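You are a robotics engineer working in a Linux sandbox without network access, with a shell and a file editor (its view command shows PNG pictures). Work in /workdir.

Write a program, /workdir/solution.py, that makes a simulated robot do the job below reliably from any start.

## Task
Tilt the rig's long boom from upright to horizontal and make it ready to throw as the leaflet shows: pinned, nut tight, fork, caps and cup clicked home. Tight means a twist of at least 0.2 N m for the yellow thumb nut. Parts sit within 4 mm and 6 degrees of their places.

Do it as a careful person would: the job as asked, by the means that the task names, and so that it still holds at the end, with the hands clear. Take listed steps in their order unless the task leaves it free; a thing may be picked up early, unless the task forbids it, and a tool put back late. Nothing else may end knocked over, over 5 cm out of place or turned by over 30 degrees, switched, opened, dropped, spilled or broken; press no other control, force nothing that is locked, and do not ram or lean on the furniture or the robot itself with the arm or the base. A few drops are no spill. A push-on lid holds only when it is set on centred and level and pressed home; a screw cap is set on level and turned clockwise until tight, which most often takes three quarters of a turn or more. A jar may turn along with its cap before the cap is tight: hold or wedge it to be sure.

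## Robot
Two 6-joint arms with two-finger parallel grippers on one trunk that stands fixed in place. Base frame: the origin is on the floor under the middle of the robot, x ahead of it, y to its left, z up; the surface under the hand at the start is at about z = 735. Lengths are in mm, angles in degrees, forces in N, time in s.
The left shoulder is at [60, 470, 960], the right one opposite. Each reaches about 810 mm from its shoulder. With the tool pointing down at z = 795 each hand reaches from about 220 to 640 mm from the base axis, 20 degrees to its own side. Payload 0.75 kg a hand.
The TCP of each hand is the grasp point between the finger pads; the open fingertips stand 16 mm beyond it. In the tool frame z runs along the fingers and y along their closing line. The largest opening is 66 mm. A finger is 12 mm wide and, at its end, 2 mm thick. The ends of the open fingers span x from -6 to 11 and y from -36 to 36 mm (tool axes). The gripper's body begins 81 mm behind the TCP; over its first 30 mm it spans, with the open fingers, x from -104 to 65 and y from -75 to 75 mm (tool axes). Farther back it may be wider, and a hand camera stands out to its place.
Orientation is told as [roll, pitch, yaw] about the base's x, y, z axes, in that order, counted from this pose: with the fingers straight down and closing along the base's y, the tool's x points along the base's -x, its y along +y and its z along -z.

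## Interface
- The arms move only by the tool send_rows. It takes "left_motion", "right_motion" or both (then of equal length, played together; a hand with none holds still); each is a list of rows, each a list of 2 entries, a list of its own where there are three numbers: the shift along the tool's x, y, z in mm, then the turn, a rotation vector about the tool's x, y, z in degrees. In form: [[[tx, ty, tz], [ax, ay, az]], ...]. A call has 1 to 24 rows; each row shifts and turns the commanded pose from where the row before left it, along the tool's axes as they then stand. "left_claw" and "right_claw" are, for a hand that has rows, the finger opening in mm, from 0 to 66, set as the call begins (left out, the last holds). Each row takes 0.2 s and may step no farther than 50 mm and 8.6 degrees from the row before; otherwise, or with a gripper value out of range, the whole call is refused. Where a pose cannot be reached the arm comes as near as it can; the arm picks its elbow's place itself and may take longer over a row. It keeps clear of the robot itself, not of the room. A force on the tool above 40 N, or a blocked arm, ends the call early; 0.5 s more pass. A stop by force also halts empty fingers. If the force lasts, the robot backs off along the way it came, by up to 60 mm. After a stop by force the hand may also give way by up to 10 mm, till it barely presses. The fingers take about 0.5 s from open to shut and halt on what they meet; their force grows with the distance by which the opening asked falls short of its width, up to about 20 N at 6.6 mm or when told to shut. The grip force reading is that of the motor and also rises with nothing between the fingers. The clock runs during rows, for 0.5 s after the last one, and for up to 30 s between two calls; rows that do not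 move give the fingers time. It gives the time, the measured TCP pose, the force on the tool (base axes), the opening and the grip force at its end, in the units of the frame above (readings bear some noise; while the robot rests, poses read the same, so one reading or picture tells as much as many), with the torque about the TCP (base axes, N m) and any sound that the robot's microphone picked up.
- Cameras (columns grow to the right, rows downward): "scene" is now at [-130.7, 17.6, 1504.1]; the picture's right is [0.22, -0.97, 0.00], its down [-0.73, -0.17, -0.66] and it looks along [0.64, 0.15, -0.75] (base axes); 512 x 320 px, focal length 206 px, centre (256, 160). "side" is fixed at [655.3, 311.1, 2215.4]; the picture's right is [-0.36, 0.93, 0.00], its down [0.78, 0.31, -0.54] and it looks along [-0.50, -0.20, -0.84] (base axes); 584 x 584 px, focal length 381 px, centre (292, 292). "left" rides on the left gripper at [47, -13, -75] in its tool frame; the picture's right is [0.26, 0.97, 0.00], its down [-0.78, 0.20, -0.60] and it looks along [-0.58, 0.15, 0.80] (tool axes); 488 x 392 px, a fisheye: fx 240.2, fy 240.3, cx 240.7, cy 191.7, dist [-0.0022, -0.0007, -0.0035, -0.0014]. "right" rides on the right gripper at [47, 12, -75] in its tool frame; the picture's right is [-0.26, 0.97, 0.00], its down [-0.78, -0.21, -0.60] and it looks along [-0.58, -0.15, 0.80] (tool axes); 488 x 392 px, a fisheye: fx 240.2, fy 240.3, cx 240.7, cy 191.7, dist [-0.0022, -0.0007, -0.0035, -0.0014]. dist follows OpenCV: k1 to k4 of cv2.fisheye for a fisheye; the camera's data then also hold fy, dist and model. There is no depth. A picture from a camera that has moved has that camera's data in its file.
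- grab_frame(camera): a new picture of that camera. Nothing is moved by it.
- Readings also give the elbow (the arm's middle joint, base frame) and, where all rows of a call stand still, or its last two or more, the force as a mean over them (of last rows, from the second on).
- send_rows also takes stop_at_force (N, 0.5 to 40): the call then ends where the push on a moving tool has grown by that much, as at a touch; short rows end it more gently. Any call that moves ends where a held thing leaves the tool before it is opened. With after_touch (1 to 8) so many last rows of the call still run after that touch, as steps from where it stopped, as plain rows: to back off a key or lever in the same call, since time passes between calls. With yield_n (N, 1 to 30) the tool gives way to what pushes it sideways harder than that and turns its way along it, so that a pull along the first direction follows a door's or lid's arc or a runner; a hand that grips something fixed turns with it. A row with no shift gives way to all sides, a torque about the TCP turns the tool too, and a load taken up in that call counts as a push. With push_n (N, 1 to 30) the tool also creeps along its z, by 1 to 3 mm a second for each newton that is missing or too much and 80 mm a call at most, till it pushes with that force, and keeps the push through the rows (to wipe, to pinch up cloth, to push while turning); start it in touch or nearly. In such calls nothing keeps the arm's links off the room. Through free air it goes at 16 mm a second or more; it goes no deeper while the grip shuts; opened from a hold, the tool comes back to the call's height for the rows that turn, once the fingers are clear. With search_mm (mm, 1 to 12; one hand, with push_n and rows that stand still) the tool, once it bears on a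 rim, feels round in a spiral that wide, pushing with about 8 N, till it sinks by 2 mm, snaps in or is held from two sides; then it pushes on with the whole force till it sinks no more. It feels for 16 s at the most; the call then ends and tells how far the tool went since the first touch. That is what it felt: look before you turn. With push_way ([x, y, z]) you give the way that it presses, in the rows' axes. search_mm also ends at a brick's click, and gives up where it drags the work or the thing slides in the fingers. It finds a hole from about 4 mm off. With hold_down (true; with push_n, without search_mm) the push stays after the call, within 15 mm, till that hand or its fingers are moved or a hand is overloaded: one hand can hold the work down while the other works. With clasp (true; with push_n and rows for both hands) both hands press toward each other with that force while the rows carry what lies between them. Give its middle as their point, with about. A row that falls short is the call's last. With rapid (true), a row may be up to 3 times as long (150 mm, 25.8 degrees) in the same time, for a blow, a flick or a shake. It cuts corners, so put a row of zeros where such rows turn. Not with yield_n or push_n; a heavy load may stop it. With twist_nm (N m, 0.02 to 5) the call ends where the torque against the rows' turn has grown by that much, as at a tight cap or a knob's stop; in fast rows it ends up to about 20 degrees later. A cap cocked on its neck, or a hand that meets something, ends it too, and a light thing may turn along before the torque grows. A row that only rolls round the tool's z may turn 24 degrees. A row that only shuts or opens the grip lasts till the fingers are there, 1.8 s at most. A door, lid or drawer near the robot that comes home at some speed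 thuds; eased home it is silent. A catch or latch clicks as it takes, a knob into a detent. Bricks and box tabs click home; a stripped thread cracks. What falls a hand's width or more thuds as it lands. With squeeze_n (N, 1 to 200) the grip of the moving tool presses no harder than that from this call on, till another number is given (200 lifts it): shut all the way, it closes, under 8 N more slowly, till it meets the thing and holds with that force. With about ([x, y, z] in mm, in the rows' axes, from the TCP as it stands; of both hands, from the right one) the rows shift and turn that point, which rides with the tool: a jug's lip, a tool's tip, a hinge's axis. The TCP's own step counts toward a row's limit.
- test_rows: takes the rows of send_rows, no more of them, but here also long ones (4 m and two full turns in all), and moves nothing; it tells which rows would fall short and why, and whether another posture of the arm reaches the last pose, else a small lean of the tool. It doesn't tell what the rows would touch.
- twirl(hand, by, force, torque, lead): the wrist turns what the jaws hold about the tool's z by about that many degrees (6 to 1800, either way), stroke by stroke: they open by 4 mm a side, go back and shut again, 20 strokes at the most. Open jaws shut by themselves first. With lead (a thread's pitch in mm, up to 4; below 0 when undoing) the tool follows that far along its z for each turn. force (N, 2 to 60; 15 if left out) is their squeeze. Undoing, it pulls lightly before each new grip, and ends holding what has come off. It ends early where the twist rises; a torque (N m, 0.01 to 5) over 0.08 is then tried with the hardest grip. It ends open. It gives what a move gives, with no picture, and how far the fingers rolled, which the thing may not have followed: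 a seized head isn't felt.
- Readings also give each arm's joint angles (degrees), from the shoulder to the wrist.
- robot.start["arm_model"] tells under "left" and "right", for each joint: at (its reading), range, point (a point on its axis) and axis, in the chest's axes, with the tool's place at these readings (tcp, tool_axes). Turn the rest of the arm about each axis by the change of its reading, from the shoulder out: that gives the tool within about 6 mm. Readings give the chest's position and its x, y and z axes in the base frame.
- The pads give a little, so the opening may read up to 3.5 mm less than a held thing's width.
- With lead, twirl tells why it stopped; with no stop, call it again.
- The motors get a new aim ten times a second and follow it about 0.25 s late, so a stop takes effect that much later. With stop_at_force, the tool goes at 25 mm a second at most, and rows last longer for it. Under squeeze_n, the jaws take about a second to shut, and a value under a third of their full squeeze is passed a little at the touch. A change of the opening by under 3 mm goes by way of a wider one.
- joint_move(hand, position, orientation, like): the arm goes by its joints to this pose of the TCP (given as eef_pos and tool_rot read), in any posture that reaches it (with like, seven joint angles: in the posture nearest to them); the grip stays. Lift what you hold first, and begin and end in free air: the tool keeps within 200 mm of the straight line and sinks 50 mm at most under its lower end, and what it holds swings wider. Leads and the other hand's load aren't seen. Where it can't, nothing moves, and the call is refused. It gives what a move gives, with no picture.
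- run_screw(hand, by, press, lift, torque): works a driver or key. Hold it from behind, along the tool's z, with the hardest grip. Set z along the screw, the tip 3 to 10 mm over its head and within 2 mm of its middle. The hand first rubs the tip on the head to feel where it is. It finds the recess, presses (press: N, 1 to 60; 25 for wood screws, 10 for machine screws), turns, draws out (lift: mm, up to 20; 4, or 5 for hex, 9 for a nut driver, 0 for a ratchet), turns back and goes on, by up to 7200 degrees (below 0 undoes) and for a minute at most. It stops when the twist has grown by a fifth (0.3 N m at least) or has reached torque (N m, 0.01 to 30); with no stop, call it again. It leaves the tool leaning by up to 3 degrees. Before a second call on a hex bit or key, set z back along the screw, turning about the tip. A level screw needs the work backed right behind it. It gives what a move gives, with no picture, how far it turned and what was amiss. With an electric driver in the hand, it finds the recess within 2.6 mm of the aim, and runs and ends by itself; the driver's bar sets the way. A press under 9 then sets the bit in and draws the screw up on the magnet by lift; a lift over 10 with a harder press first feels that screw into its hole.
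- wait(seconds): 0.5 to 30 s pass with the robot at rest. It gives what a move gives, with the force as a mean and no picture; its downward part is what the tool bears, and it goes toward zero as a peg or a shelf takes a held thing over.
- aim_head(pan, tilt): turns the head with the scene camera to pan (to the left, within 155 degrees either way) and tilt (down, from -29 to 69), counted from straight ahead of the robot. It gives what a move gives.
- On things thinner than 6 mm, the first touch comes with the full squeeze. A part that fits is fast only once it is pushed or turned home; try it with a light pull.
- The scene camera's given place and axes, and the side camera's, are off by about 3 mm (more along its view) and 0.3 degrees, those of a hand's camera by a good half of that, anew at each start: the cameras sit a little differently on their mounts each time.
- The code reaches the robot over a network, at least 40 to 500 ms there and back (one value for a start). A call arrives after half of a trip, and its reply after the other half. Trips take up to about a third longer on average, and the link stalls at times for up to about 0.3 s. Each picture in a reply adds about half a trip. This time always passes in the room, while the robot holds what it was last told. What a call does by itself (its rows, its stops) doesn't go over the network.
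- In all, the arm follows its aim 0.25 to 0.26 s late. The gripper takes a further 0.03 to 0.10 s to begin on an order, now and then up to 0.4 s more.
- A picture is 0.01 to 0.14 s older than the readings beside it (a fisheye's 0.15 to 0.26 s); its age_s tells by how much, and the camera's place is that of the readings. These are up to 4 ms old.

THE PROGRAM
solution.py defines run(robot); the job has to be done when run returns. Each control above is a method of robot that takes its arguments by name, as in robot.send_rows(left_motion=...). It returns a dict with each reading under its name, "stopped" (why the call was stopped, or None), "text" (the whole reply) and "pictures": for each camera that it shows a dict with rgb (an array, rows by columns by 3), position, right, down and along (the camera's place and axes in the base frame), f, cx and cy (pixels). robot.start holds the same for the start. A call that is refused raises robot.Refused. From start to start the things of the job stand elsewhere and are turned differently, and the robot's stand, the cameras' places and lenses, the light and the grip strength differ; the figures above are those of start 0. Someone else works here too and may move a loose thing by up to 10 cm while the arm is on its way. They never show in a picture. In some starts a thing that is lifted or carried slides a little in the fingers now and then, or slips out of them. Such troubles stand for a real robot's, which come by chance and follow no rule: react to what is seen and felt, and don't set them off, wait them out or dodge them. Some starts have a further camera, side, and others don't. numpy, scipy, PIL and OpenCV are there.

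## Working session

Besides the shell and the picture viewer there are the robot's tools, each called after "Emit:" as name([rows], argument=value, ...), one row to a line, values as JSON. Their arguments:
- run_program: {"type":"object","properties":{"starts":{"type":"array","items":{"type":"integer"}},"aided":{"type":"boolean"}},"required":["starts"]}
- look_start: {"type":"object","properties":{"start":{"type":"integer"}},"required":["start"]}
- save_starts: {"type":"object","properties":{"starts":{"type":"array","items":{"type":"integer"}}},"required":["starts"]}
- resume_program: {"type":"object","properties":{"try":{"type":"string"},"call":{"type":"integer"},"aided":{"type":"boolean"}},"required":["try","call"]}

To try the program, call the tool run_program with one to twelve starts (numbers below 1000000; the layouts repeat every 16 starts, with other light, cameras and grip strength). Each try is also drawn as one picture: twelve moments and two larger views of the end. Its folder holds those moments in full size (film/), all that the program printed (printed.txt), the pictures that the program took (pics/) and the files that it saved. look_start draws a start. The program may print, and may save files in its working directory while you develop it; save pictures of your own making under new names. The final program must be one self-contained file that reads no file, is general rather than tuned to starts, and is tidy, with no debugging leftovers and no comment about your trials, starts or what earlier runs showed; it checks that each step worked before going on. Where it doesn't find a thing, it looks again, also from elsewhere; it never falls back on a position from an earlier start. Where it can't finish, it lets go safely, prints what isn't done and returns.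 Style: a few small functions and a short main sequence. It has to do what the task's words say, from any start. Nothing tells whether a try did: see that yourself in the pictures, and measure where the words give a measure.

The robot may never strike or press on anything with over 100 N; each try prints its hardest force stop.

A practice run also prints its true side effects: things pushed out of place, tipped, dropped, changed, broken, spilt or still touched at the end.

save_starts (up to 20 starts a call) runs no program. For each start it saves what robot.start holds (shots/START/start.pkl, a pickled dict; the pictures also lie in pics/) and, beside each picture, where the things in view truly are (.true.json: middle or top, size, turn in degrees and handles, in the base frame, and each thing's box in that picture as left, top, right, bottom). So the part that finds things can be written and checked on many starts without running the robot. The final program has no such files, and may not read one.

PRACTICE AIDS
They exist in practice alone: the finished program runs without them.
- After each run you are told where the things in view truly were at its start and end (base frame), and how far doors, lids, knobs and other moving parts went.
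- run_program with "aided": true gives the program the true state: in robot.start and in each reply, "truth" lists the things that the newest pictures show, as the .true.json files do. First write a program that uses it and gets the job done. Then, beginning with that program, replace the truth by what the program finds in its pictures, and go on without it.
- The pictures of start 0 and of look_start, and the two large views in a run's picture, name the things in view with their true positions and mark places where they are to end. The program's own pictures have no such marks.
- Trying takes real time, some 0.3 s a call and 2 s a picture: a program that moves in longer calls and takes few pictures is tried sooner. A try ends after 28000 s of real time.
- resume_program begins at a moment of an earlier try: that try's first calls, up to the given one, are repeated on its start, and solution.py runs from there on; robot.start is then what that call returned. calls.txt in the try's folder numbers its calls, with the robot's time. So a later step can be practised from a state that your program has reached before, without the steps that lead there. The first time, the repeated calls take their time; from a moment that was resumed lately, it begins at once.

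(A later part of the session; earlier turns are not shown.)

View /tmp/m.png

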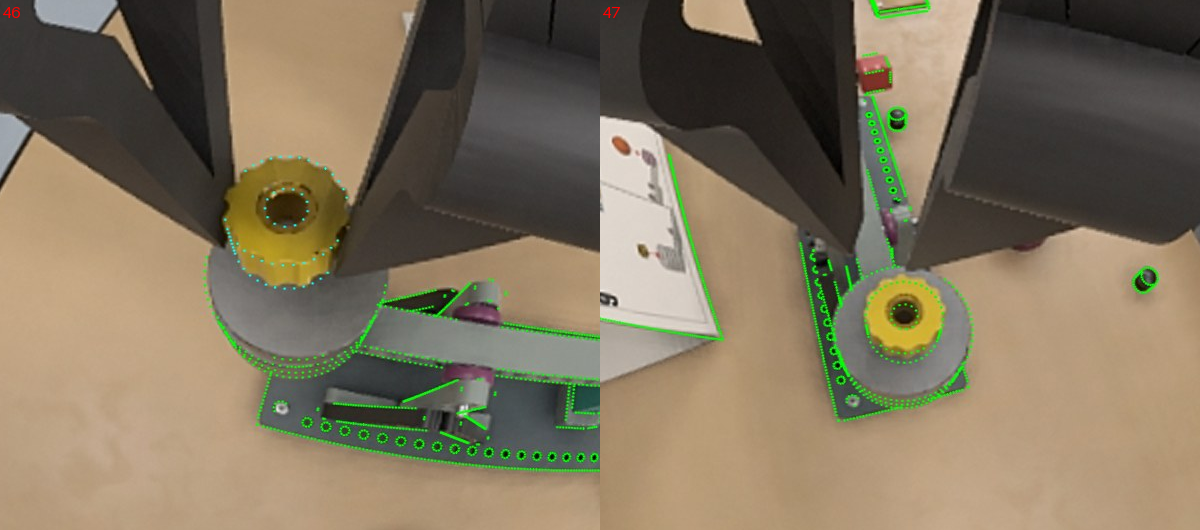

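```bash
cd /workdir; ls; ls w w/src; wc w/src/*.py; cat solution.py; cat w/hook.py; cat w/tr.sh
```

```text
pics
runs
shots
solution.py
start0
w
w:
P_rig.pkl
__pycache__
base0.py
bundle.py
cam0.py
dev.py
err.pkl
hook.py
jd.py
k1.py
kin0.py
mod1.py
mod2.py
mont.py
ov.py
src
sv.py
t.py
tr.sh
v.py

w/src:
__pycache__
a_geom.py
b_models.py
c_vision.py
d_arm.py
e_world.py
f_see.py
g_plan.py
h_work.py
  235  1344 10046 w/src/a_geom.py
  171  1381  8833 w/src/b_models.py
  278  1967 15433 w/src/c_vision.py
  294  2100 16170 w/src/d_arm.py
  144  1091  8195 w/src/e_world.py
  290  2004 15578 w/src/f_see.py
  111   752  5735 w/src/g_plan.py
  373  1916 15220 w/src/h_work.py
 1896 12555 95210 total
import sys; sys.path[:0]=['/workdir/w','/workdir/w/src']
from hook import *
import h_work as S
standard(S)
def run(robot):
    robot=Log(robot)
    try:
        world=S.begin(robot); checkpoint('begin',world)
        use=[0,2,3,4,5,10] if start_no() in (0,3) else [0,1,6,7,8,9]
        for k in use[1:]: S.attempt(S.bring_forward,world,world.parts[k])
        for k in use:
            part=world.parts[k]; say('#####',part.name)
            if not S.attempt(S.mount,world,part): break
            checkpoint(f'p{k}',world)
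            if k==0: S.attempt(S.lower_boom,world); checkpoint('boom',world)
    except S.Trouble as e: print('trouble',e)
    finally: robot.save()
"debug hooks: wrap functions of the src modules"
import sys,time,pickle,copy,os,re,traceback
sys.path[:0]=['/workdir/w','/workdir/w/src']
import numpy as np, cv2
from dev import Log
MODS=[]
def wrap(name,after=None,before=None):
    mods=[m for n,m in sys.modules.items() if re.match(r'[a-z]_[a-z]+$',n) and hasattr(m,name) and '/w/src' in getattr(m,'__file__','')]
    f=getattr(mods[0],name)
    def g(*a,**k):
        t=time.time(); c=before(*a,**k) if before else None
        r=f(*a,**k)
        if after: after(r,time.time()-t,c,*a,**k)
        return r
    for m in mods: setattr(m,name,g)
OUT=[None]
def say(*a):
    if OUT[0] is None: OUT[0]=open('trace.txt','a')
    print(*a,file=OUT[0],flush=True)
N=[0]; WORLD=[None]
def overlay(world,arm,tag='',view=None):
    import f_see as S
    from mod1 import draw
    from PIL import Image
    v=view or arm.view; B=S.inv(v.pose); N[0]+=1; f=v.fingers
    items=[(t.shape,B@t.pose,[(o.shape,B@o.pose,-.3) for o in world.known([t,world.stand])]) for t in world.known([world.stand])]
    im=(255*(np.clip(v.rgb,0,255)/255)**.8).astype(np.uint8); im=cv2.resize(im,None,fx=2,fy=2,interpolation=cv2.INTER_CUBIC)
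    def dots(sh,T,bl,col):
        for u in S.Trace(v,sh,T,bl,0).pixels: cv2.circle(im,tuple(np.round(((u+.5)*2-.5)*8).astype(int)),5,col,-1,cv2.LINE_AA,3)
    for sh,T,bl in items: dots(sh,T,bl,(0,255,0))
    if arm and arm.held:
        v.fingers=f[:1]; dots(arm.held.shape,S.inv(arm.lens())@arm.in_hand,[],(0,255,255)); v.fingers=f
    Image.fromarray(im[::-1,::-1] if v.dist is not None else im).save(f'o{N[0]:03d}.jpg',quality=88); return N[0]
import h_work as _S
ARMK=('error','doubt','way','trim','load','a','command','mount','in_hand','gripped','sightings','opening','adrift','hold','snaps')
def checkpoint(name,world,extra=None,quiet=False):
    R=world.arms[0].robot; n=len(R.log)-1+R.__dict__.get('offset',0)
    st=dict(things=[(t.pose,t.fixed,t.merit) for t in world.things],tilt=world.tilt,play=world.play,zone=world.zone,call=n,extra=extra,
            arms=[({k:getattr(a,k,None) for k in ARMK},world.things.index(a.held) if a.held else None) for a in world.arms])
    pickle.dump(st,open(f'cp_{name}.pkl','wb'))
    if not quiet: say('== checkpoint',name,'call',n)
def start_no(): return int(re.search(r'start(\d+)',os.getcwd()).group(1))
def restore(robot,run,start,name):
    st=pickle.load(open(f'/workdir/runs/{run:03d}_start{start}/cp_{name}.pkl','rb'))
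    class R: Refused=Exception
    R.start=pickle.load(open(f'/workdir/shots/{start%16}/start.pkl','rb'))
    W=_S.World([_S.Arm(R,x) for x in ('left','right')])
    for t,(p,f,m) in zip(W.things,st['things']): t.pose,t.fixed,t.merit=p,f,m
    W.tilt,W.play,W.zone=st['tilt'],st['play'],st['zone']
    for a,(d,h) in zip(W.arms,st['arms']):
        a.__dict__.update(d); a.robot=robot; a.held=None if h is None else W.things[h]
    if robot is not None: robot.offset=st['call']
    return W,st['extra']
def wrap_method(cls,name,after=None,before=None):
    f=getattr(cls,name)
    def g(*a,**k):
        t=time.time(); c=before(*a,**k) if before else None
        r=f(*a,**k)
        if after: after(r,time.time()-t,c,*a,**k)
        return r
    setattr(cls,name,g)
def notes(text): return [l for l in text.split('\n') if l and not l.startswith(('t:','left_','right_','chest','head','stops so far','left joints','right joints'))]
def standard(S):
    S.print=lambda *a: (say('!!!',*a),print(*a))
    from sv import true_parts
    def looked(r,dt,c,world,arm,parts=(),afresh=None):
        tp=true_parts(start_no(),world); WORLD[0]=world
        say('look',arm.side,overlay(world,arm) if not arm.held else '','%.1fs'%dt,arm.a.round(),' '.join('%s%s %.2f:%.0f'%(p.name[:3],'*'*(p in r),p.merit,min([np.linalg.norm(p.middle()-q) for n,q,y in tp if n==p.name]+[999])) for p in parts if p.pose is not None))
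    wrap('look',looked)
    wrap('locate',lambda r,dt,c,world,arm: checkpoint('v%d'%(N[0]+1),world,(arm.side,len(arm.robot.log)-1),True))
    wrap('locate',lambda r,dt,c,world,arm: say(' locate %.0f'%r,S.untwist(S.inv(c)@arm.view.pose).round(1),'tilt %.2f'%world.tilt),lambda world,arm:arm.view.pose.copy())
    wrap('feel',lambda r,dt,c,arm: say(' feel',overlay(WORLD[0],arm),S.untwist(S.inv(S.PADS)@arm.in_hand@S.inv(arm.gripped)@S.PADS).round(1),'%.0f/%.0f'%r[0][:2],'%.0f/%.0f'%max(x[:2] for x in r[1]),'SLID'*(arm.in_hand is not r[0][2])))
    wrap('refit',lambda r,dt,c,world,arm,part,T,*a: say(' refit',part.name,S.untwist(S.inv(T)@r[0]).round(1),'%.2f %.2f %.0f'%r[1:]))
    wrap('pick',None,lambda world,arm,part,hold,tool: say('pick',part.name,arm.side,S.untwist(part.holds[0][hold]).round(),arm.angles(tool).round()))
    wrap('relay',lambda r,dt,c,world,part,*a: say('relay',part.name,'%.1f'%r[0],'%.0fs'%dt))
    def followed(r,dt,c,arm,path,step=40,force=(0,0,0),**k):
        T=arm.tool(path[-1]); rp=arm.reply
        say('   mv',(T[:3,3]-c[:3,3]).round(1),'miss',arm.miss(T,(4,0,12)).round(1),'dq',np.array2string(path[-1]-arm.a,precision=2),arm.way.astype(int),'F',rp[arm.side+'_wrist_force'],'o',arm.opening,*(['push',np.round(force)] if np.any(force) else []),*notes(arm.reply['text']))
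    wrap_method(S.Arm,'follow',followed,lambda arm,*a,**k: arm.tool())
    G=[None]
    def glide0(arm,T,point,way,short,*a): G[0]=(T,point,way); say('  glide',short[0][0],arm.miss(T,point).round(1),'rot',S.untwist(S.inv(arm.tool())@T)[3:].round(1))
    wrap_method(S.Arm,'glide',lambda r,*a,**k: say('  glide ->',r),glide0)
    wrap_method(S.Arm,'nudge',lambda r,dt,c,arm,p,d,*a: say('    n',d.round(1),arm.miss(*G[0][:2]).round(1),'%.0f'%arm.borne(),*notes(arm.reply['text'])))
    wrap_method(S.Arm,'bear',lambda r,dt,c,arm,f: say('    s[%d]'%-f[2],(arm.tool()[:3,3]-c).round(1),arm.reply[arm.side+'_wrist_force'],*notes(arm.reply['text'])),lambda arm,f:arm.tool()[:3,3])
    wrap_method(S.Arm,'seek',lambda r,dt,c,arm,*a: say('   seek',arm.miss(*G[0][:2]).round(1),'%.0fs'%(arm.reply['t']-c),arm.reply[arm.side+'_wrist_force'],*[l[:110] for l in notes(arm.reply['text'])]),lambda arm,*a: arm.reply['t'])
    for n in ('reach_for','grip','line_up','enter','press','let_go','set_down','put_aside'):
        if hasattr(S,n): wrap(n,lambda r,dt,c,*a,n=n,**k: say('<',n,r if np.ndim(r)==0 else np.round(r,1) if np.ndim(r)==1 else '','%.0fs'%dt),lambda *a,n=n,**k: say('>',n))

def revisit(run,start,n):
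    "the world as it was just after locating picture n, and the arm"
    W,(side,i)=restore(None,run,start,f'v{n}'); arm=W.arms[side=='right']
    L=pickle.load(open(f'/workdir/runs/{run:03d}_start{start}/log.pkl','rb')); arm.view=_S.View(L[i][2]['pictures'][side])
    for a in W.arms: a.aimed()
    return W,arm
#!/bin/bash
# tr.sh RUN START [from-pattern] : compact trace
f=$(printf "/workdir/runs/%03d_start%s/trace.txt" $1 $2)
sed -n "/${3:-.}/,/${4:-ZZZZ}/p" $f | grep -v '^ locate' | awk '/> reach_for/{skip=1} /< reach_for/{skip=0} !skip' | sed 's/ dq \[[^]]*\] \[[^]]*\]//; s/  */ /g; s/^ n \[[^]]*\] / n/' | awk '/^ [ns] ?\[/{printf "%s", $0; p=1; next} {if(p)print ""; p=0; print}' | grep -v '^> \|^< grip\|^< let_go\|^< line_up' | cut -c1-${W:-400}
```

```bash
cd /workdir/w/src; cat a_geom.py d_arm.py
```

```text
"""Ready the throwing boom: fork, boom, pin, extension, caps, cup, discs, nut and ball.

Lengths are in mm and angles in degrees. A pose is a 4 x 4 matrix.
"""
import contextlib
import copy
import functools
import itertools

import cv2
import numpy as np
from scipy.linalg import block_diag
from scipy.spatial import ConvexHull
from scipy.spatial.transform import Rotation

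X, Y, Z = np.eye(3)
RAD = np.pi / 180
TABLE = 735.0


# ---------------------------------------------------------------- poses

def unit(v):
    v = np.asarray(v, float)
    return v / np.maximum(np.linalg.norm(v, axis=-1, keepdims=True), 1e-9)


def pose(p=(0, 0, 0), R=np.eye(3)):
    T = np.eye(4)
    T[:3, :3], T[:3, 3] = R, p
    return T


def shift(x=0.0, y=0.0, z=0.0):
    return pose((x, y, z))


def turn(vector):
    return pose(R=cv2.Rodrigues(np.asarray(vector, float) * RAD)[0])


def inv(T):
    return pose(-T[:3, 3] @ T[:3, :3], T[:3, :3].T)


def carry(T, points):
    return np.asarray(points, float) @ T[:3, :3].T + T[:3, 3]


def moved(T, d):
    return pose(T[:3, 3] + d, T[:3, :3])


def twist(x):
    """The pose of a shift and a rotation vector."""
    return pose(x[:3], turn(x[3:6])[:3, :3])


def untwist(T):
    return np.r_[T[:3, 3], Rotation.from_matrix(T[:3, :3]).as_rotvec(degrees=True)]


def angle(a, b):
    return np.arccos(np.clip(unit(a) @ unit(b), -1, 1)) / RAD


def between(a, b):
    """The shortest turn that takes direction a to direction b."""
    axis = np.cross(a, b)
    if np.linalg.norm(axis) < 1e-6:
        axis = np.cross(a, X if abs(unit(a)[0]) < 0.7 else Y)
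    return turn(unit(axis) * angle(a, b))


def slope(f, x, h=1e-3):
    f0 = f(x)
    return np.array([(f(x + d) - f0) / h for d in h * np.eye(len(x))]).T


# ---------------------------------------------------------------- shapes

class Shape:
    """Convex solids, for hiding and collision, and samples of their edges, for fitting to pictures.

    An edge sample is a point, its direction, the normals of the two faces that meet there, the
    rounding, its solid and a mark (1 where it is the rim of a dark hole).
    """

    def __init__(self, colour=None):
        self.colour, self.planes, self.first, self.clouds = colour, np.zeros((0, 4)), [], []
        self.edges, self.rounds, self.points = np.zeros((0, 16)), [], np.zeros((0, 3))

    def hull(self, corners):
        corners = np.asarray(corners, float)
        hull = ConvexHull(corners)
        self.first.append(len(self.planes))
        self.planes = np.vstack([self.planes, np.unique(hull.equations.round(5), axis=0)])
        pairs = {tuple(sorted(p)) for s in hull.simplices for p in itertools.combinations(s, 2)}
        along = np.vstack([np.linspace(corners[a], corners[b], 2 + int(np.linalg.norm(corners[a] - corners[b]) / 6))
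                           for a, b in sorted(pairs)])
        spaced = along[np.unique(along // 6, axis=0, return_index=True)[1]]
        self.clouds.append(np.vstack([corners[hull.vertices], spaced]))
        self.points = np.vstack(self.clouds)
        self.low, self.high = self.points.min(axis=0), self.points.max(axis=0)
        self.middle = (self.low + self.high) / 2
        self.size = np.linalg.norm(self.points - self.middle, axis=1).max()
        return self

    def edge(self, points, along, one, other, bevel, step, mark=0):
        rows = np.zeros((len(points), 16))
        rows[:, 0:3], rows[:, 3:6], rows[:, 6:9], rows[:, 9:12] = points, along, one, other
        rows[:, 12:] = bevel, len(self.first) - 1, mark, step
        self.edges = np.vstack([self.edges, rows])

    def line(self, a, b, one, other, bevel=0.0, mark=0):
        a, b = np.asarray(a, float), np.asarray(b, float)
        length = np.linalg.norm(b - a)
        n = max(2, int(length / 2 + 0.37))
        self.edge(a + np.outer((np.arange(n) + 0.5) / n, b - a), unit(b - a), one, other, bevel, length / n, mark)
        return self

    def box(self, xs, ys, zs, bevel=0.0, T=np.eye(4), drawn=True, corner=1.0):
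        span = np.sort(np.array([xs, ys, zs], float))
        self.hull(carry(T, list(itertools.product(*span))))
        for k, a, b in itertools.product(range(3) if drawn else (), (0, 1), (0, 1)):
            i, j = (k + 1) % 3, (k + 2) % 3
            ends = np.zeros((2, 3))
            ends[:, k] = span[k] + np.array([1, -1]) * min(bevel + corner, 0.4 * np.ptp(span[k]))
            ends[:, i], ends[:, j] = span[i, a] + bevel * (1 - 2 * a), span[j, b] + bevel * (1 - 2 * b)
            self.line(*carry(T, ends), T[:3, i] * (2 * a - 1), T[:3, j] * (2 * b - 1), bevel)
        return self

    def circle(self, centre, normal, radius, bevel=0.0, mark=0):
        frame = between(Z, normal)[:3, :3]
        n = max(10, int(radius * 3 + 0.37))
        a = 2 * np.pi * np.arange(n) / n
        out = np.c_[np.cos(a), np.sin(a), 0 * a] @ frame.T
        self.edge(centre + out * (radius - bevel) - frame[:, 2] * bevel, np.cross(frame[:, 2], out), frame[:, 2],
                  -out if mark else out, bevel, 2 * np.pi * radius / n, mark)
        return self

    def holes(self, centres, normal, radius):
        for centre in centres:
            self.circle(np.asarray(centre, float), normal, radius, mark=1)
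        return self

    def rod(self, a, b, radius, bevel=(0.0, 0.0), drawn=True):
        """A cylinder from a to b; a bevel of None leaves that end's rim undrawn."""
        a, b = np.asarray(a, float), np.asarray(b, float)
        t = np.arange(16) * np.pi / 8
        ring = radius * np.c_[np.cos(t), np.sin(t), 0 * t] @ between(Z, b - a)[:3, :3].T
        self.hull(np.vstack([a + ring, b + ring]))
        if drawn:
            axis = unit(b - a)
            for end, normal, rounding in ((a, -axis, bevel[0]), (b, axis, bevel[1])):
                if rounding is not None:
                    self.circle(end, normal, radius, rounding)
            self.rounds.append((a + axis * (bevel[0] or 0), b - axis * (bevel[1] or 0), radius, len(self.first) - 1))
        return self

    def ball(self, centre, radius):
        centre = np.asarray(centre, float)
        self.hull(centre + radius * unit([p for p in itertools.product((-1, 0, 1), repeat=3) if any(p)]))
        self.rounds.append((centre, centre, radius, len(self.first) - 1))
        return self

    def inner(self):
        """Some points spread through the shape, well within its outline."""
        points = np.random.default_rng(0).uniform(self.low, self.high, (3000, 3))
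        points = points[self.gap(points) < -1.2]
        chosen = [np.linalg.norm(points - self.middle, axis=1).argmin()]
        for _ in range(47):
            chosen.append(np.linalg.norm(points[:, None] - points[chosen], axis=2).min(axis=1).argmax())
        return points[chosen]

    def gap(self, points):
        """A lower bound of each point's distance from the shape; below zero inside it."""
        return np.maximum.reduceat(points @ self.planes[:, :3].T + self.planes[:, 3], self.first, axis=1).min(axis=1)

    def hides(self, eye, points, grow=0.0, own=None):
        """Which of the points the shape hides from the eye."""
        start = self.planes[:, :3] @ eye + self.planes[:, 3] - grow
        rate = (points - eye) @ self.planes[:, :3].T
        t = -start / np.where(np.abs(rate) < 1e-9, 1e-9, rate)
        enter = np.maximum.reduceat(np.where(rate < 0, t, 0), self.first, axis=1)
        leave = np.minimum.reduceat(np.where(rate >= 0, t, 1), self.first, axis=1)
        hit = (enter < leave) & (enter < 1)
        if own is not None:
            hit[np.arange(len(points)), own] = False
        return hit.any(axis=1)

    def facing(self, eye):
        """Every edge as seen from the eye: points, directions, outward sides, lengths, kinds and solids.

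        The kind is 0 for a crease, 1 for an outline, 2 for a hole's rim and -1 for one turned away.
        """
        e = self.edges
        view = unit(eye - e[:, 0:3])
        a, b = np.sum(view * e[:, 6:9], 1), np.sum(view * e[:, 9:12], 1)
        kind = np.where(e[:, 14] > 0, np.where(a > 0.22, 2, -1), np.where(a * b < 0, 1, np.where(np.minimum(a, b) > 0.15, 0, -1)))
        out = np.where((kind == 1)[:, None], unit(np.abs(b)[:, None] * e[:, 6:9] + np.abs(a)[:, None] * e[:, 9:12]),
                       unit(e[:, 6:9] + e[:, 9:12]))
        rows = [np.c_[e[:, 0:3] + out * e[:, 12:13], e[:, 3:6], np.where(e[:, 14:15] > 0, -e[:, 9:12], out), e[:, 15], kind, e[:, 13]]]
        rows += [round_outline(eye, *one) for one in self.rounds]
        return np.vstack(rows)


def apart(a, b, T, enough):
    """The distance between shape a and shape b at pose T in a's frame."""
    least = enough
    for shape, points in ((a, carry(T, b.points)), (b, carry(inv(T), a.points))):
        near = points[np.all((points > shape.low - enough) & (points < shape.high + enough), axis=1)]
        if len(near):
            least = min(least, shape.gap(near).min())
    return least


def round_outline(eye, a, b, radius, solid):
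    """The outline of a cylinder's side, or of a ball, as seen from the eye."""
    length = np.linalg.norm(b - a)
    if length == 0:
        frame = between(Z, eye - a)[:3, :3]
        t = np.arange(80) * np.pi / 40
        sine = min(radius / np.linalg.norm(eye - a), 0.99)
        out = np.c_[np.cos(t) * np.sqrt(1 - sine ** 2), np.sin(t) * np.sqrt(1 - sine ** 2), 0 * t + sine] @ frame.T
        points, along, step = a + radius * out, unit(np.cross(frame[:, 2], out)), radius * np.pi / 40
    else:
        axis, n = (b - a) / length, max(2, int(length / 2 + 0.37))
        flat = eye - a - axis * ((eye - a) @ axis)
        sine = min(radius / max(np.linalg.norm(flat), 1e-6), 0.99)
        out = np.repeat([unit(flat) * sine + side * np.cross(axis, unit(flat)) * np.sqrt(1 - sine ** 2) for side in (1, -1)], n, 0)
        points = a + np.outer(np.tile((np.arange(n) + 0.5) / n, 2), b - a) + radius * out
        along, step = np.tile(axis, (2 * n, 1)), length / n
    return np.c_[points, along, out, np.tile([step, 1, solid], (len(points), 1))]
from c_vision import *


# ---------------------------------------------------------------- the arms

LOW, HIGH = np.array([-120, -100, 17, -166, 13, -166]), np.array([120, 67, 168, 166, 122, 166])
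STIFFNESS = np.array([43, 265, 227, 10, 37, 10.4])
STICK = np.array([0.12, 1.1, 0.45, 0.15, 0.18, 0.15])  # how far a joint's command leads before it moves
UPPER, CRANK, FORE, HAND = 300.0, 59.55, 300.0, 199.7
DOWN = np.diag([-1.0, 1.0, -1.0])
# The spread of an arm's errors: joint offsets, its base, the camera's mount, and what is left at one posture.
ERRORS = np.array([0.5, 0.5, 0.5, 2.4, 2, 2.6, 7, 7, 4, 0.35, 0.35, 1, 1.5, 1.5, 2.5, 0.18, 0.18, 0.18, 0.5, 0.5, 0.5, 0.15, 0.15, 0.15])


def spin(k, angles):
    """Turns about axis k, one for each angle."""
    c, s = np.cos(np.asarray(angles) * RAD), np.sin(np.asarray(angles) * RAD)
    R, i, j = np.zeros(c.shape + (3, 3)), (k + 1) % 3, (k + 2) % 3
    R[..., k, k], R[..., i, i], R[..., j, j], R[..., j, i], R[..., i, j] = 1, c, c, s, -s
    return R


def chain(shoulder, a):
    """The tool's pose at these joint angles, and a point on each joint's axis with its direction."""
    about_z, about_y = spin(2, a), spin(1, a)
    upper = about_z[0] @ about_y[1]
    fore = upper @ about_y[2] @ about_z[3]
    R = fore @ about_y[4] @ about_z[5]
    elbow = shoulder + upper @ (CRANK, 0, UPPER)
    wrist = elbow + fore[:, 2] * FORE
    return (pose(wrist + R[:, 2] * HAND, R), np.array([shoulder, shoulder, elbow, wrist, wrist, wrist]),
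            np.array([Z, upper[:, 1], upper[:, 1], fore[:, 2], fore[:, 1], R[:, 2]]))


def solve(shoulder, T):
    """The joint angles for one tool pose or many, elbow up and wrist unflipped; nan beyond the reach."""
    w = T[..., :3, 3] - T[..., :3, 2] * HAND - shoulder
    out, upper, crank = np.hypot(w[..., 0], w[..., 1]), np.hypot(UPPER, CRANK), np.arctan2(CRANK, UPPER)
    cosine = (out ** 2 + w[..., 2] ** 2 - upper ** 2 - FORE ** 2) / (2 * upper * FORE)
    bend = np.arccos(np.where(np.abs(cosine) < 1, cosine, np.nan))
    lift = np.arctan2(out, w[..., 2]) - np.arctan2(FORE * np.sin(bend), upper + FORE * np.cos(bend))
    waist = np.arctan2(w[..., 1], w[..., 0])
    M = np.swapaxes(spin(2, waist / RAD) @ spin(1, (lift + bend) / RAD), -1, -2) @ T[..., :3, :3]
    return np.stack([waist, lift - crank, bend + crank, np.arctan2(M[..., 1, 2], M[..., 0, 2]),
                     np.arccos(np.clip(M[..., 2, 2], -1, 1)), np.arctan2(M[..., 2, 1], -M[..., 2, 0])], axis=-1) / RAD


def strain(a):
    """How awkward postures are; infinite outside the joints' ranges."""
    over = np.maximum([0, 0, 56, 0, 35, 0] - a, 0) * [0, 0, 1 / 16, 0, 1 / 14, 0]
    over += np.maximum(np.abs(a) - [80, 60, 150, 70, 110, 130], 0) / [30, 30, 20, 80, 20, 40]
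    return np.where(np.all((a > LOW) & (a < HIGH), axis=-1), np.sum(over ** 2, axis=-1), np.inf)


class Trouble(Exception):
    """A step did not go as it should."""


class Arm:
    """An arm with its camera. It learns how its readings differ from the truth, and makes up for its joints' friction."""

    def __init__(self, robot, side):
        self.robot, self.side, self.sign = robot, side, -1 if side == "left" else 1
        self.shoulder = np.array([60, -470.0 * self.sign, 960])
        self.error, self.doubt = np.zeros(24), np.diag(ERRORS ** 2)
        self.way, self.trim, self.load = np.zeros(6), np.zeros((3, 6)), 0.0
        self.a = self.command = solve(self.shoulder, self.reported(robot.start))
        self.held, self.hold, self.in_hand, self.gripped = None, None, None, None
        self.sightings, self.snaps, self.adrift = 0, 0, True
        self.body = Thing("hand", hand_shape(self.sign, 0))
        self.read(robot.start)
        self.view = View(robot.start["pictures"][side])
        self.mount = inv(self.reported(robot.start)) @ self.view.pose
        self.home = solve(self.shoulder, pose((270, -500 * self.sign, 1010), DOWN))

    def reported(self, reply):
        turned = Rotation.from_euler("xyz", reply[self.side + "_tool_rot"], degrees=True)
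        return pose(reply[self.side + "_eef_pos"], turned.as_matrix() @ DOWN)

    def read(self, reply):
        self.reply, self.opening = reply, reply[self.side + "_opening"]
        self.snaps += sum(line.count("snap") - line.count("pop") for line in reply["text"].splitlines() if line.startswith("heard"))
        a, kept = solve(self.shoulder, self.reported(reply)), np.ones(24)
        kept[18:] = np.exp(-np.linalg.norm(a - self.a) / 40)
        self.a, self.error = a, self.error * kept
        self.doubt = self.doubt * np.outer(kept, kept) + np.diag((1 - kept ** 2) * ERRORS ** 2)

    def call(self, control, **options):
        try:
            self.read(getattr(self.robot, control)(**options))
        except self.robot.Refused as refusal:
            raise Trouble(f"the {self.side} arm refused: {refusal}") from refusal

    def base(self, error):
        return shift(450, 0, TABLE) @ twist(error[6:12]) @ shift(-450, 0, -TABLE)

    def tool(self, a=None, error=None):
        """Where the tool truly is at these readings."""
        a, error = self.a if a is None else a, self.error if error is None else error
        return self.base(error) @ chain(self.shoulder, a + error[:6])[0] @ twist(error[18:])

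    def lens(self, error=None):
        """The camera's pose in the tool's frame."""
        return self.mount @ twist((self.error if error is None else error)[12:18])

    def angles(self, T):
        """The readings at which the tool truly has this pose, or these poses."""
        return solve(self.shoulder, inv(self.base(self.error)) @ T @ inv(twist(self.error[18:]))) - self.error[:6]

    def learn(self, camera, terms, search, extra=()):
        """Fit the pose camera(error), and further unknowns with these spreads, to a picture; take the result into the errors.

        terms(pose) gives the fit's terms and search(spread) its starts. Returns the amount of edges found and the further unknowns.
        """
        guess = camera(self.error)
        H = slope(lambda error: small_twist(inv(guess) @ camera(error)), self.error)
        spread = H @ self.doubt @ H.T
        weight = np.linalg.inv(block_diag(spread, *np.square(extra)))
        fits = [fit(terms(lambda x: guess @ twist(x)), weight, start, reaches) for start, reaches in search(spread)]
        x, told, share, amount = max(fits, key=lambda f: f[2] * f[3] - 0.5 * f[0] @ weight @ f[0], default=(0, 0, 0, 0))
        if share < 0.5 or amount < 40 or x @ weight @ x > 60:
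            return 0.0, np.zeros(len(extra))
        gain = self.doubt @ H.T @ weight[:6, :6]
        self.error = self.error + gain @ x[:6]
        self.doubt = self.doubt - gain @ (spread - np.linalg.inv(told + weight)[:6, :6]) @ gain.T
        for _ in range(2):
            self.error = self.error + np.diag(ERRORS ** 2) @ H.T @ np.linalg.solve(
                H @ np.diag(ERRORS ** 2) @ H.T, small_twist(inv(camera(self.error)) @ guess @ twist(x)))
        return share * amount, x[6:]

    def learn_mount(self):
        """Find by the fingers' edges how the camera sits on the hand."""
        edges = finger_edges(self.opening)
        self.learn(self.lens, lambda lens: [(self.view, edges, lambda x: inv(lens(x)), lambda x: [])],
                   lambda spread: [(np.zeros(6), (14, 8, 5, 3, 2))])
        self.aimed()

    def photo(self):
        """A picture taken at rest."""
        for _ in range(5):
            before = self.a
            self.call("wait", seconds=0.5)
            if np.abs(self.a - before).max() < 0.15:
                break
        self.view = View(self.robot.grab_frame(camera=self.side)["pictures"][self.side])
        return self.aimed()

    def aimed(self):
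        """The last picture, with the camera's pose and the hand's parts as they are now believed."""
        self.view.pose, back = self.tool() @ self.lens(), inv(self.lens())
        self.view.fingers = [(finger_shape(round(self.opening)), back, 1.0)]
        if self.held:
            self.view.fingers.append((self.held.shape, back @ self.in_hand, 1.0))
        return self.view

    def bend(self, a, force):
        """How far the joints give under a force at the fingertips."""
        T, points, axes = chain(self.shoulder, a)
        return np.cross(axes, carry(T, (PAD, 0, 12)) - points) @ force / 1000 / STIFFNESS / RAD

    def lead(self, a, force):
        """How far the command must lie ahead of the joints to carry the arm, overcome friction and push with this force."""
        T, points, axes = chain(self.shoulder, a)
        elbow, wrist, tip = (np.vstack([points[2:4], T[:3, 3]]) - self.shoulder) @ np.cross(axes[1], Z) / 1000
        sag = self.bend(a, np.add(force, Z * 9.81 * self.load)) + [0, -2.05 * (0.89 * elbow + 0.75 * wrist + 0.35 * tip), -0.35, 0, 0, 0]
        friction = np.array([0.15, 0.36 + 0.5 * abs(sag[1]), 0.42, 0.12, 0.18, 0.15])
        return sag + self.way * friction + self.trim[self.way.astype(int), range(6)]

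    def rows(self, commands):
        """Rows that lead through these commands, and the command after each row."""
        rows, reached, last = [], [], self.command
        for command in commands:
            step = untwist(inv(chain(self.shoulder, last)[0]) @ chain(self.shoulder, command)[0])
            parts = int(max(np.linalg.norm(step[:3]) / 46, np.linalg.norm(step[3:]) / 8.2)) + 1
            for a in np.linspace(last, command, parts + 1)[1:]:
                step = untwist(inv(chain(self.shoulder, last)[0]) @ chain(self.shoulder, a)[0]).round(4)
                rows.append([step[:3].tolist(), step[3:].tolist()])
                reached.append(last := a)
        return rows, reached

    def send(self, commands, claw=None, **options):
        rows, reached = self.rows(commands)
        if claw is not None:
            options[self.side + "_claw"] = float(claw)
        for first in range(0, len(rows), 24):
            self.call("send_rows", **{self.side + "_motion": rows[first:first + 24]}, **options)
            self.command = reached[first:first + 24][-1]
            if self.reply["stopped"] or "out of reach" in self.reply["text"]:
                self.command, self.adrift = self.a, True
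                raise Trouble(f"the {self.side} arm stopped: {self.reply['stopped'] or 'out of reach'}")

    def follow(self, path, step=40.0, force=(0, 0, 0), rest=0, **options):
        """Move through these postures, by at most step a row; the force grows along the way."""
        stations, ways, path = [], [], [self.a] + list(path)
        if np.isnan(path).any():
            raise Trouble(f"the {self.side} arm does not reach")
        for a, b in zip(path, path[1:]):
            self.way = np.where(np.abs(b - a) > 0.025, np.sign(b - a), self.way)
            move = untwist(inv(self.tool(a)) @ self.tool(b))
            parts = int(max(np.linalg.norm(move[:3]), 5.2 * np.linalg.norm(move[3:]), 4 * np.abs(b - a).max()) / step) + 1
            stations += list(np.linspace(a, b, parts + 1)[1 if stations else 0:])
            ways += [self.way] * (len(stations) - len(ways))
        commands = []
        for a, self.way, share in zip(stations, ways, np.linspace(0, 1, len(stations))):
            commands.append(a + self.lead(a, np.multiply(force, share)))
        self.send(commands + commands[-1:] * rest, **options)

    def line(self, T, spacing=12.0):
        """Postures along the straight line to this pose."""
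        now = self.tool()
        move = untwist(inv(now) @ T)
        shares = np.linspace(0, 1, int(np.linalg.norm(move[:3]) / spacing) + 2)[1:]
        path = self.angles(np.array([now @ twist(move * share) for share in shares]))
        if not np.all((path > LOW - 5) & (path < HIGH + 5)):
            raise Trouble(f"the {self.side} arm does not reach")
        return path

    def miss(self, T, point):
        """By how much a point of the tool has still to move for the tool to have this pose."""
        return carry(T, point) - carry(self.tool(), point)

    def anchor(self):
        """In free air, give the arm a command that is known exactly."""
        a, T = self.a, chain(self.shoulder, self.a)[0]
        turned = Rotation.from_matrix(T[:3, :3] @ DOWN).as_euler("xyz", degrees=True)
        self.call("joint_move", hand=self.side, position=T[:3, 3].tolist(), orientation=turned.tolist(), like=np.insert(a, 2, 0).tolist())
        self.command, self.adrift = a, False

    def move(self, path, step=10.0, **options):
        """Follow a path in free air, and learn from where the joints come to rest."""
        start = self.a
        self.follow(path, step, rest=2, **options)
        slot, driven = (self.way.astype(int), range(6)), (path[-1] - start) * self.way > 0.3
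        self.trim[slot] = np.clip(self.trim[slot] + 0.6 * driven * (path[-1] - self.a) * (not self.adrift), -1.5, 1.5)

    def nudge(self, point, d, way, wound):
        """Shift the command, without turning it, so that a point of the tool moves by d, above all across the way.

        wound tells how much of its lead each joint has taken up, from -1 to 1; its new value is returned.
        """
        (T, points, axes), aim, before = chain(self.shoulder, self.a), chain(self.shoulder, self.command)[0], self.a
        lever, rate = np.cross(axes, carry(T, point) - points) * RAD, slope(lambda t: solve(self.shoulder, moved(aim, t)), np.zeros(3))
        best, rng = d, np.random.default_rng(0)
        for spread in (3, 1, 0.3):
            tried = np.vstack([best, best + rng.normal(size=(400, 3)) * spread])
            lead = wound * STICK + tried @ rate.T
            off = (lead - np.clip(lead, -STICK, STICK)) @ lever - d
            off -= 0.6 * np.outer(off @ way, way)
            best = tried[(np.sum(off ** 2, 1) + 0.01 * np.sum((tried - d) ** 2, 1)).argmin()]
        self.send([solve(self.shoulder, moved(aim, best))] * 2)
        went = self.a - before
        return np.where(np.abs(went) > 0.2, np.sign(went), np.clip(wound + (rate @ best - went) / STICK, -1, 1))

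    def borne(self):
        """How hard the tool is pushed upward, friction in the joints included."""
        return self.reply[self.side + "_wrist_force"][2] + 9.81 * self.load

    def glide(self, T, point, way, stages, most=7.0):
        """Slide a point of the tool along its line to pose T. Returns False if it is held back with the most force allowed.

        A stage tells how far short of T it ends, how near the line the point must be by then, and the longest step.
        """
        slack, waits, wound = 0.0, 0, 0.9 * self.way
        for short, within, pace in stages:
            while True:
                miss = self.miss(T, point)
                ahead, aside = miss @ way - short, miss - way * (miss @ way)
                off, free = np.linalg.norm(aside), slack < 6 and self.borne() < 4.5
                waiting = off > within + 0.3 * max(ahead, 0) and ahead > -1.5 and free and waits < 8
                if ahead < 0.5 and not waiting:
                    break
                if slack > (3 if self.borne() > most else 2 * most):
                    return False
                waits += waiting
                step = 0.3 if waiting else np.clip(0.6 * ahead, 1.5, pace)
                wound = self.nudge(point, way * step + aside * 0.8 * free * min(1, 3 / max(off, 0.1)), way, wound)
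                gained = (miss - self.miss(T, point)) @ way
                slack = 0.0 if gained > max(0.6 * step, 0.3) else max(slack + step - max(gained, 0), 0)
        return True

    def bear(self, force):
        """Push with this force from where the tool is."""
        self.way = np.sign(self.bend(self.a, force))
        aim = self.a + self.lead(self.a, force)
        self.send([(self.command + aim) / 2, aim, aim])

    def seek(self, way, force):
        """Feel round on a rim for the hole in it."""
        along = way @ chain(self.shoulder, self.command)[0][:3, :3]
        self.call("send_rows", **{self.side + "_motion": [[[0, 0, 0], [0, 0, 0]]] * 2}, push_n=force, push_way=along.tolist(), search_mm=4)
        self.command, self.adrift = self.a, True

    def withdraw(self, d):
        self.follow(self.line(moved(self.tool(), d)), 8, rest=2)
```

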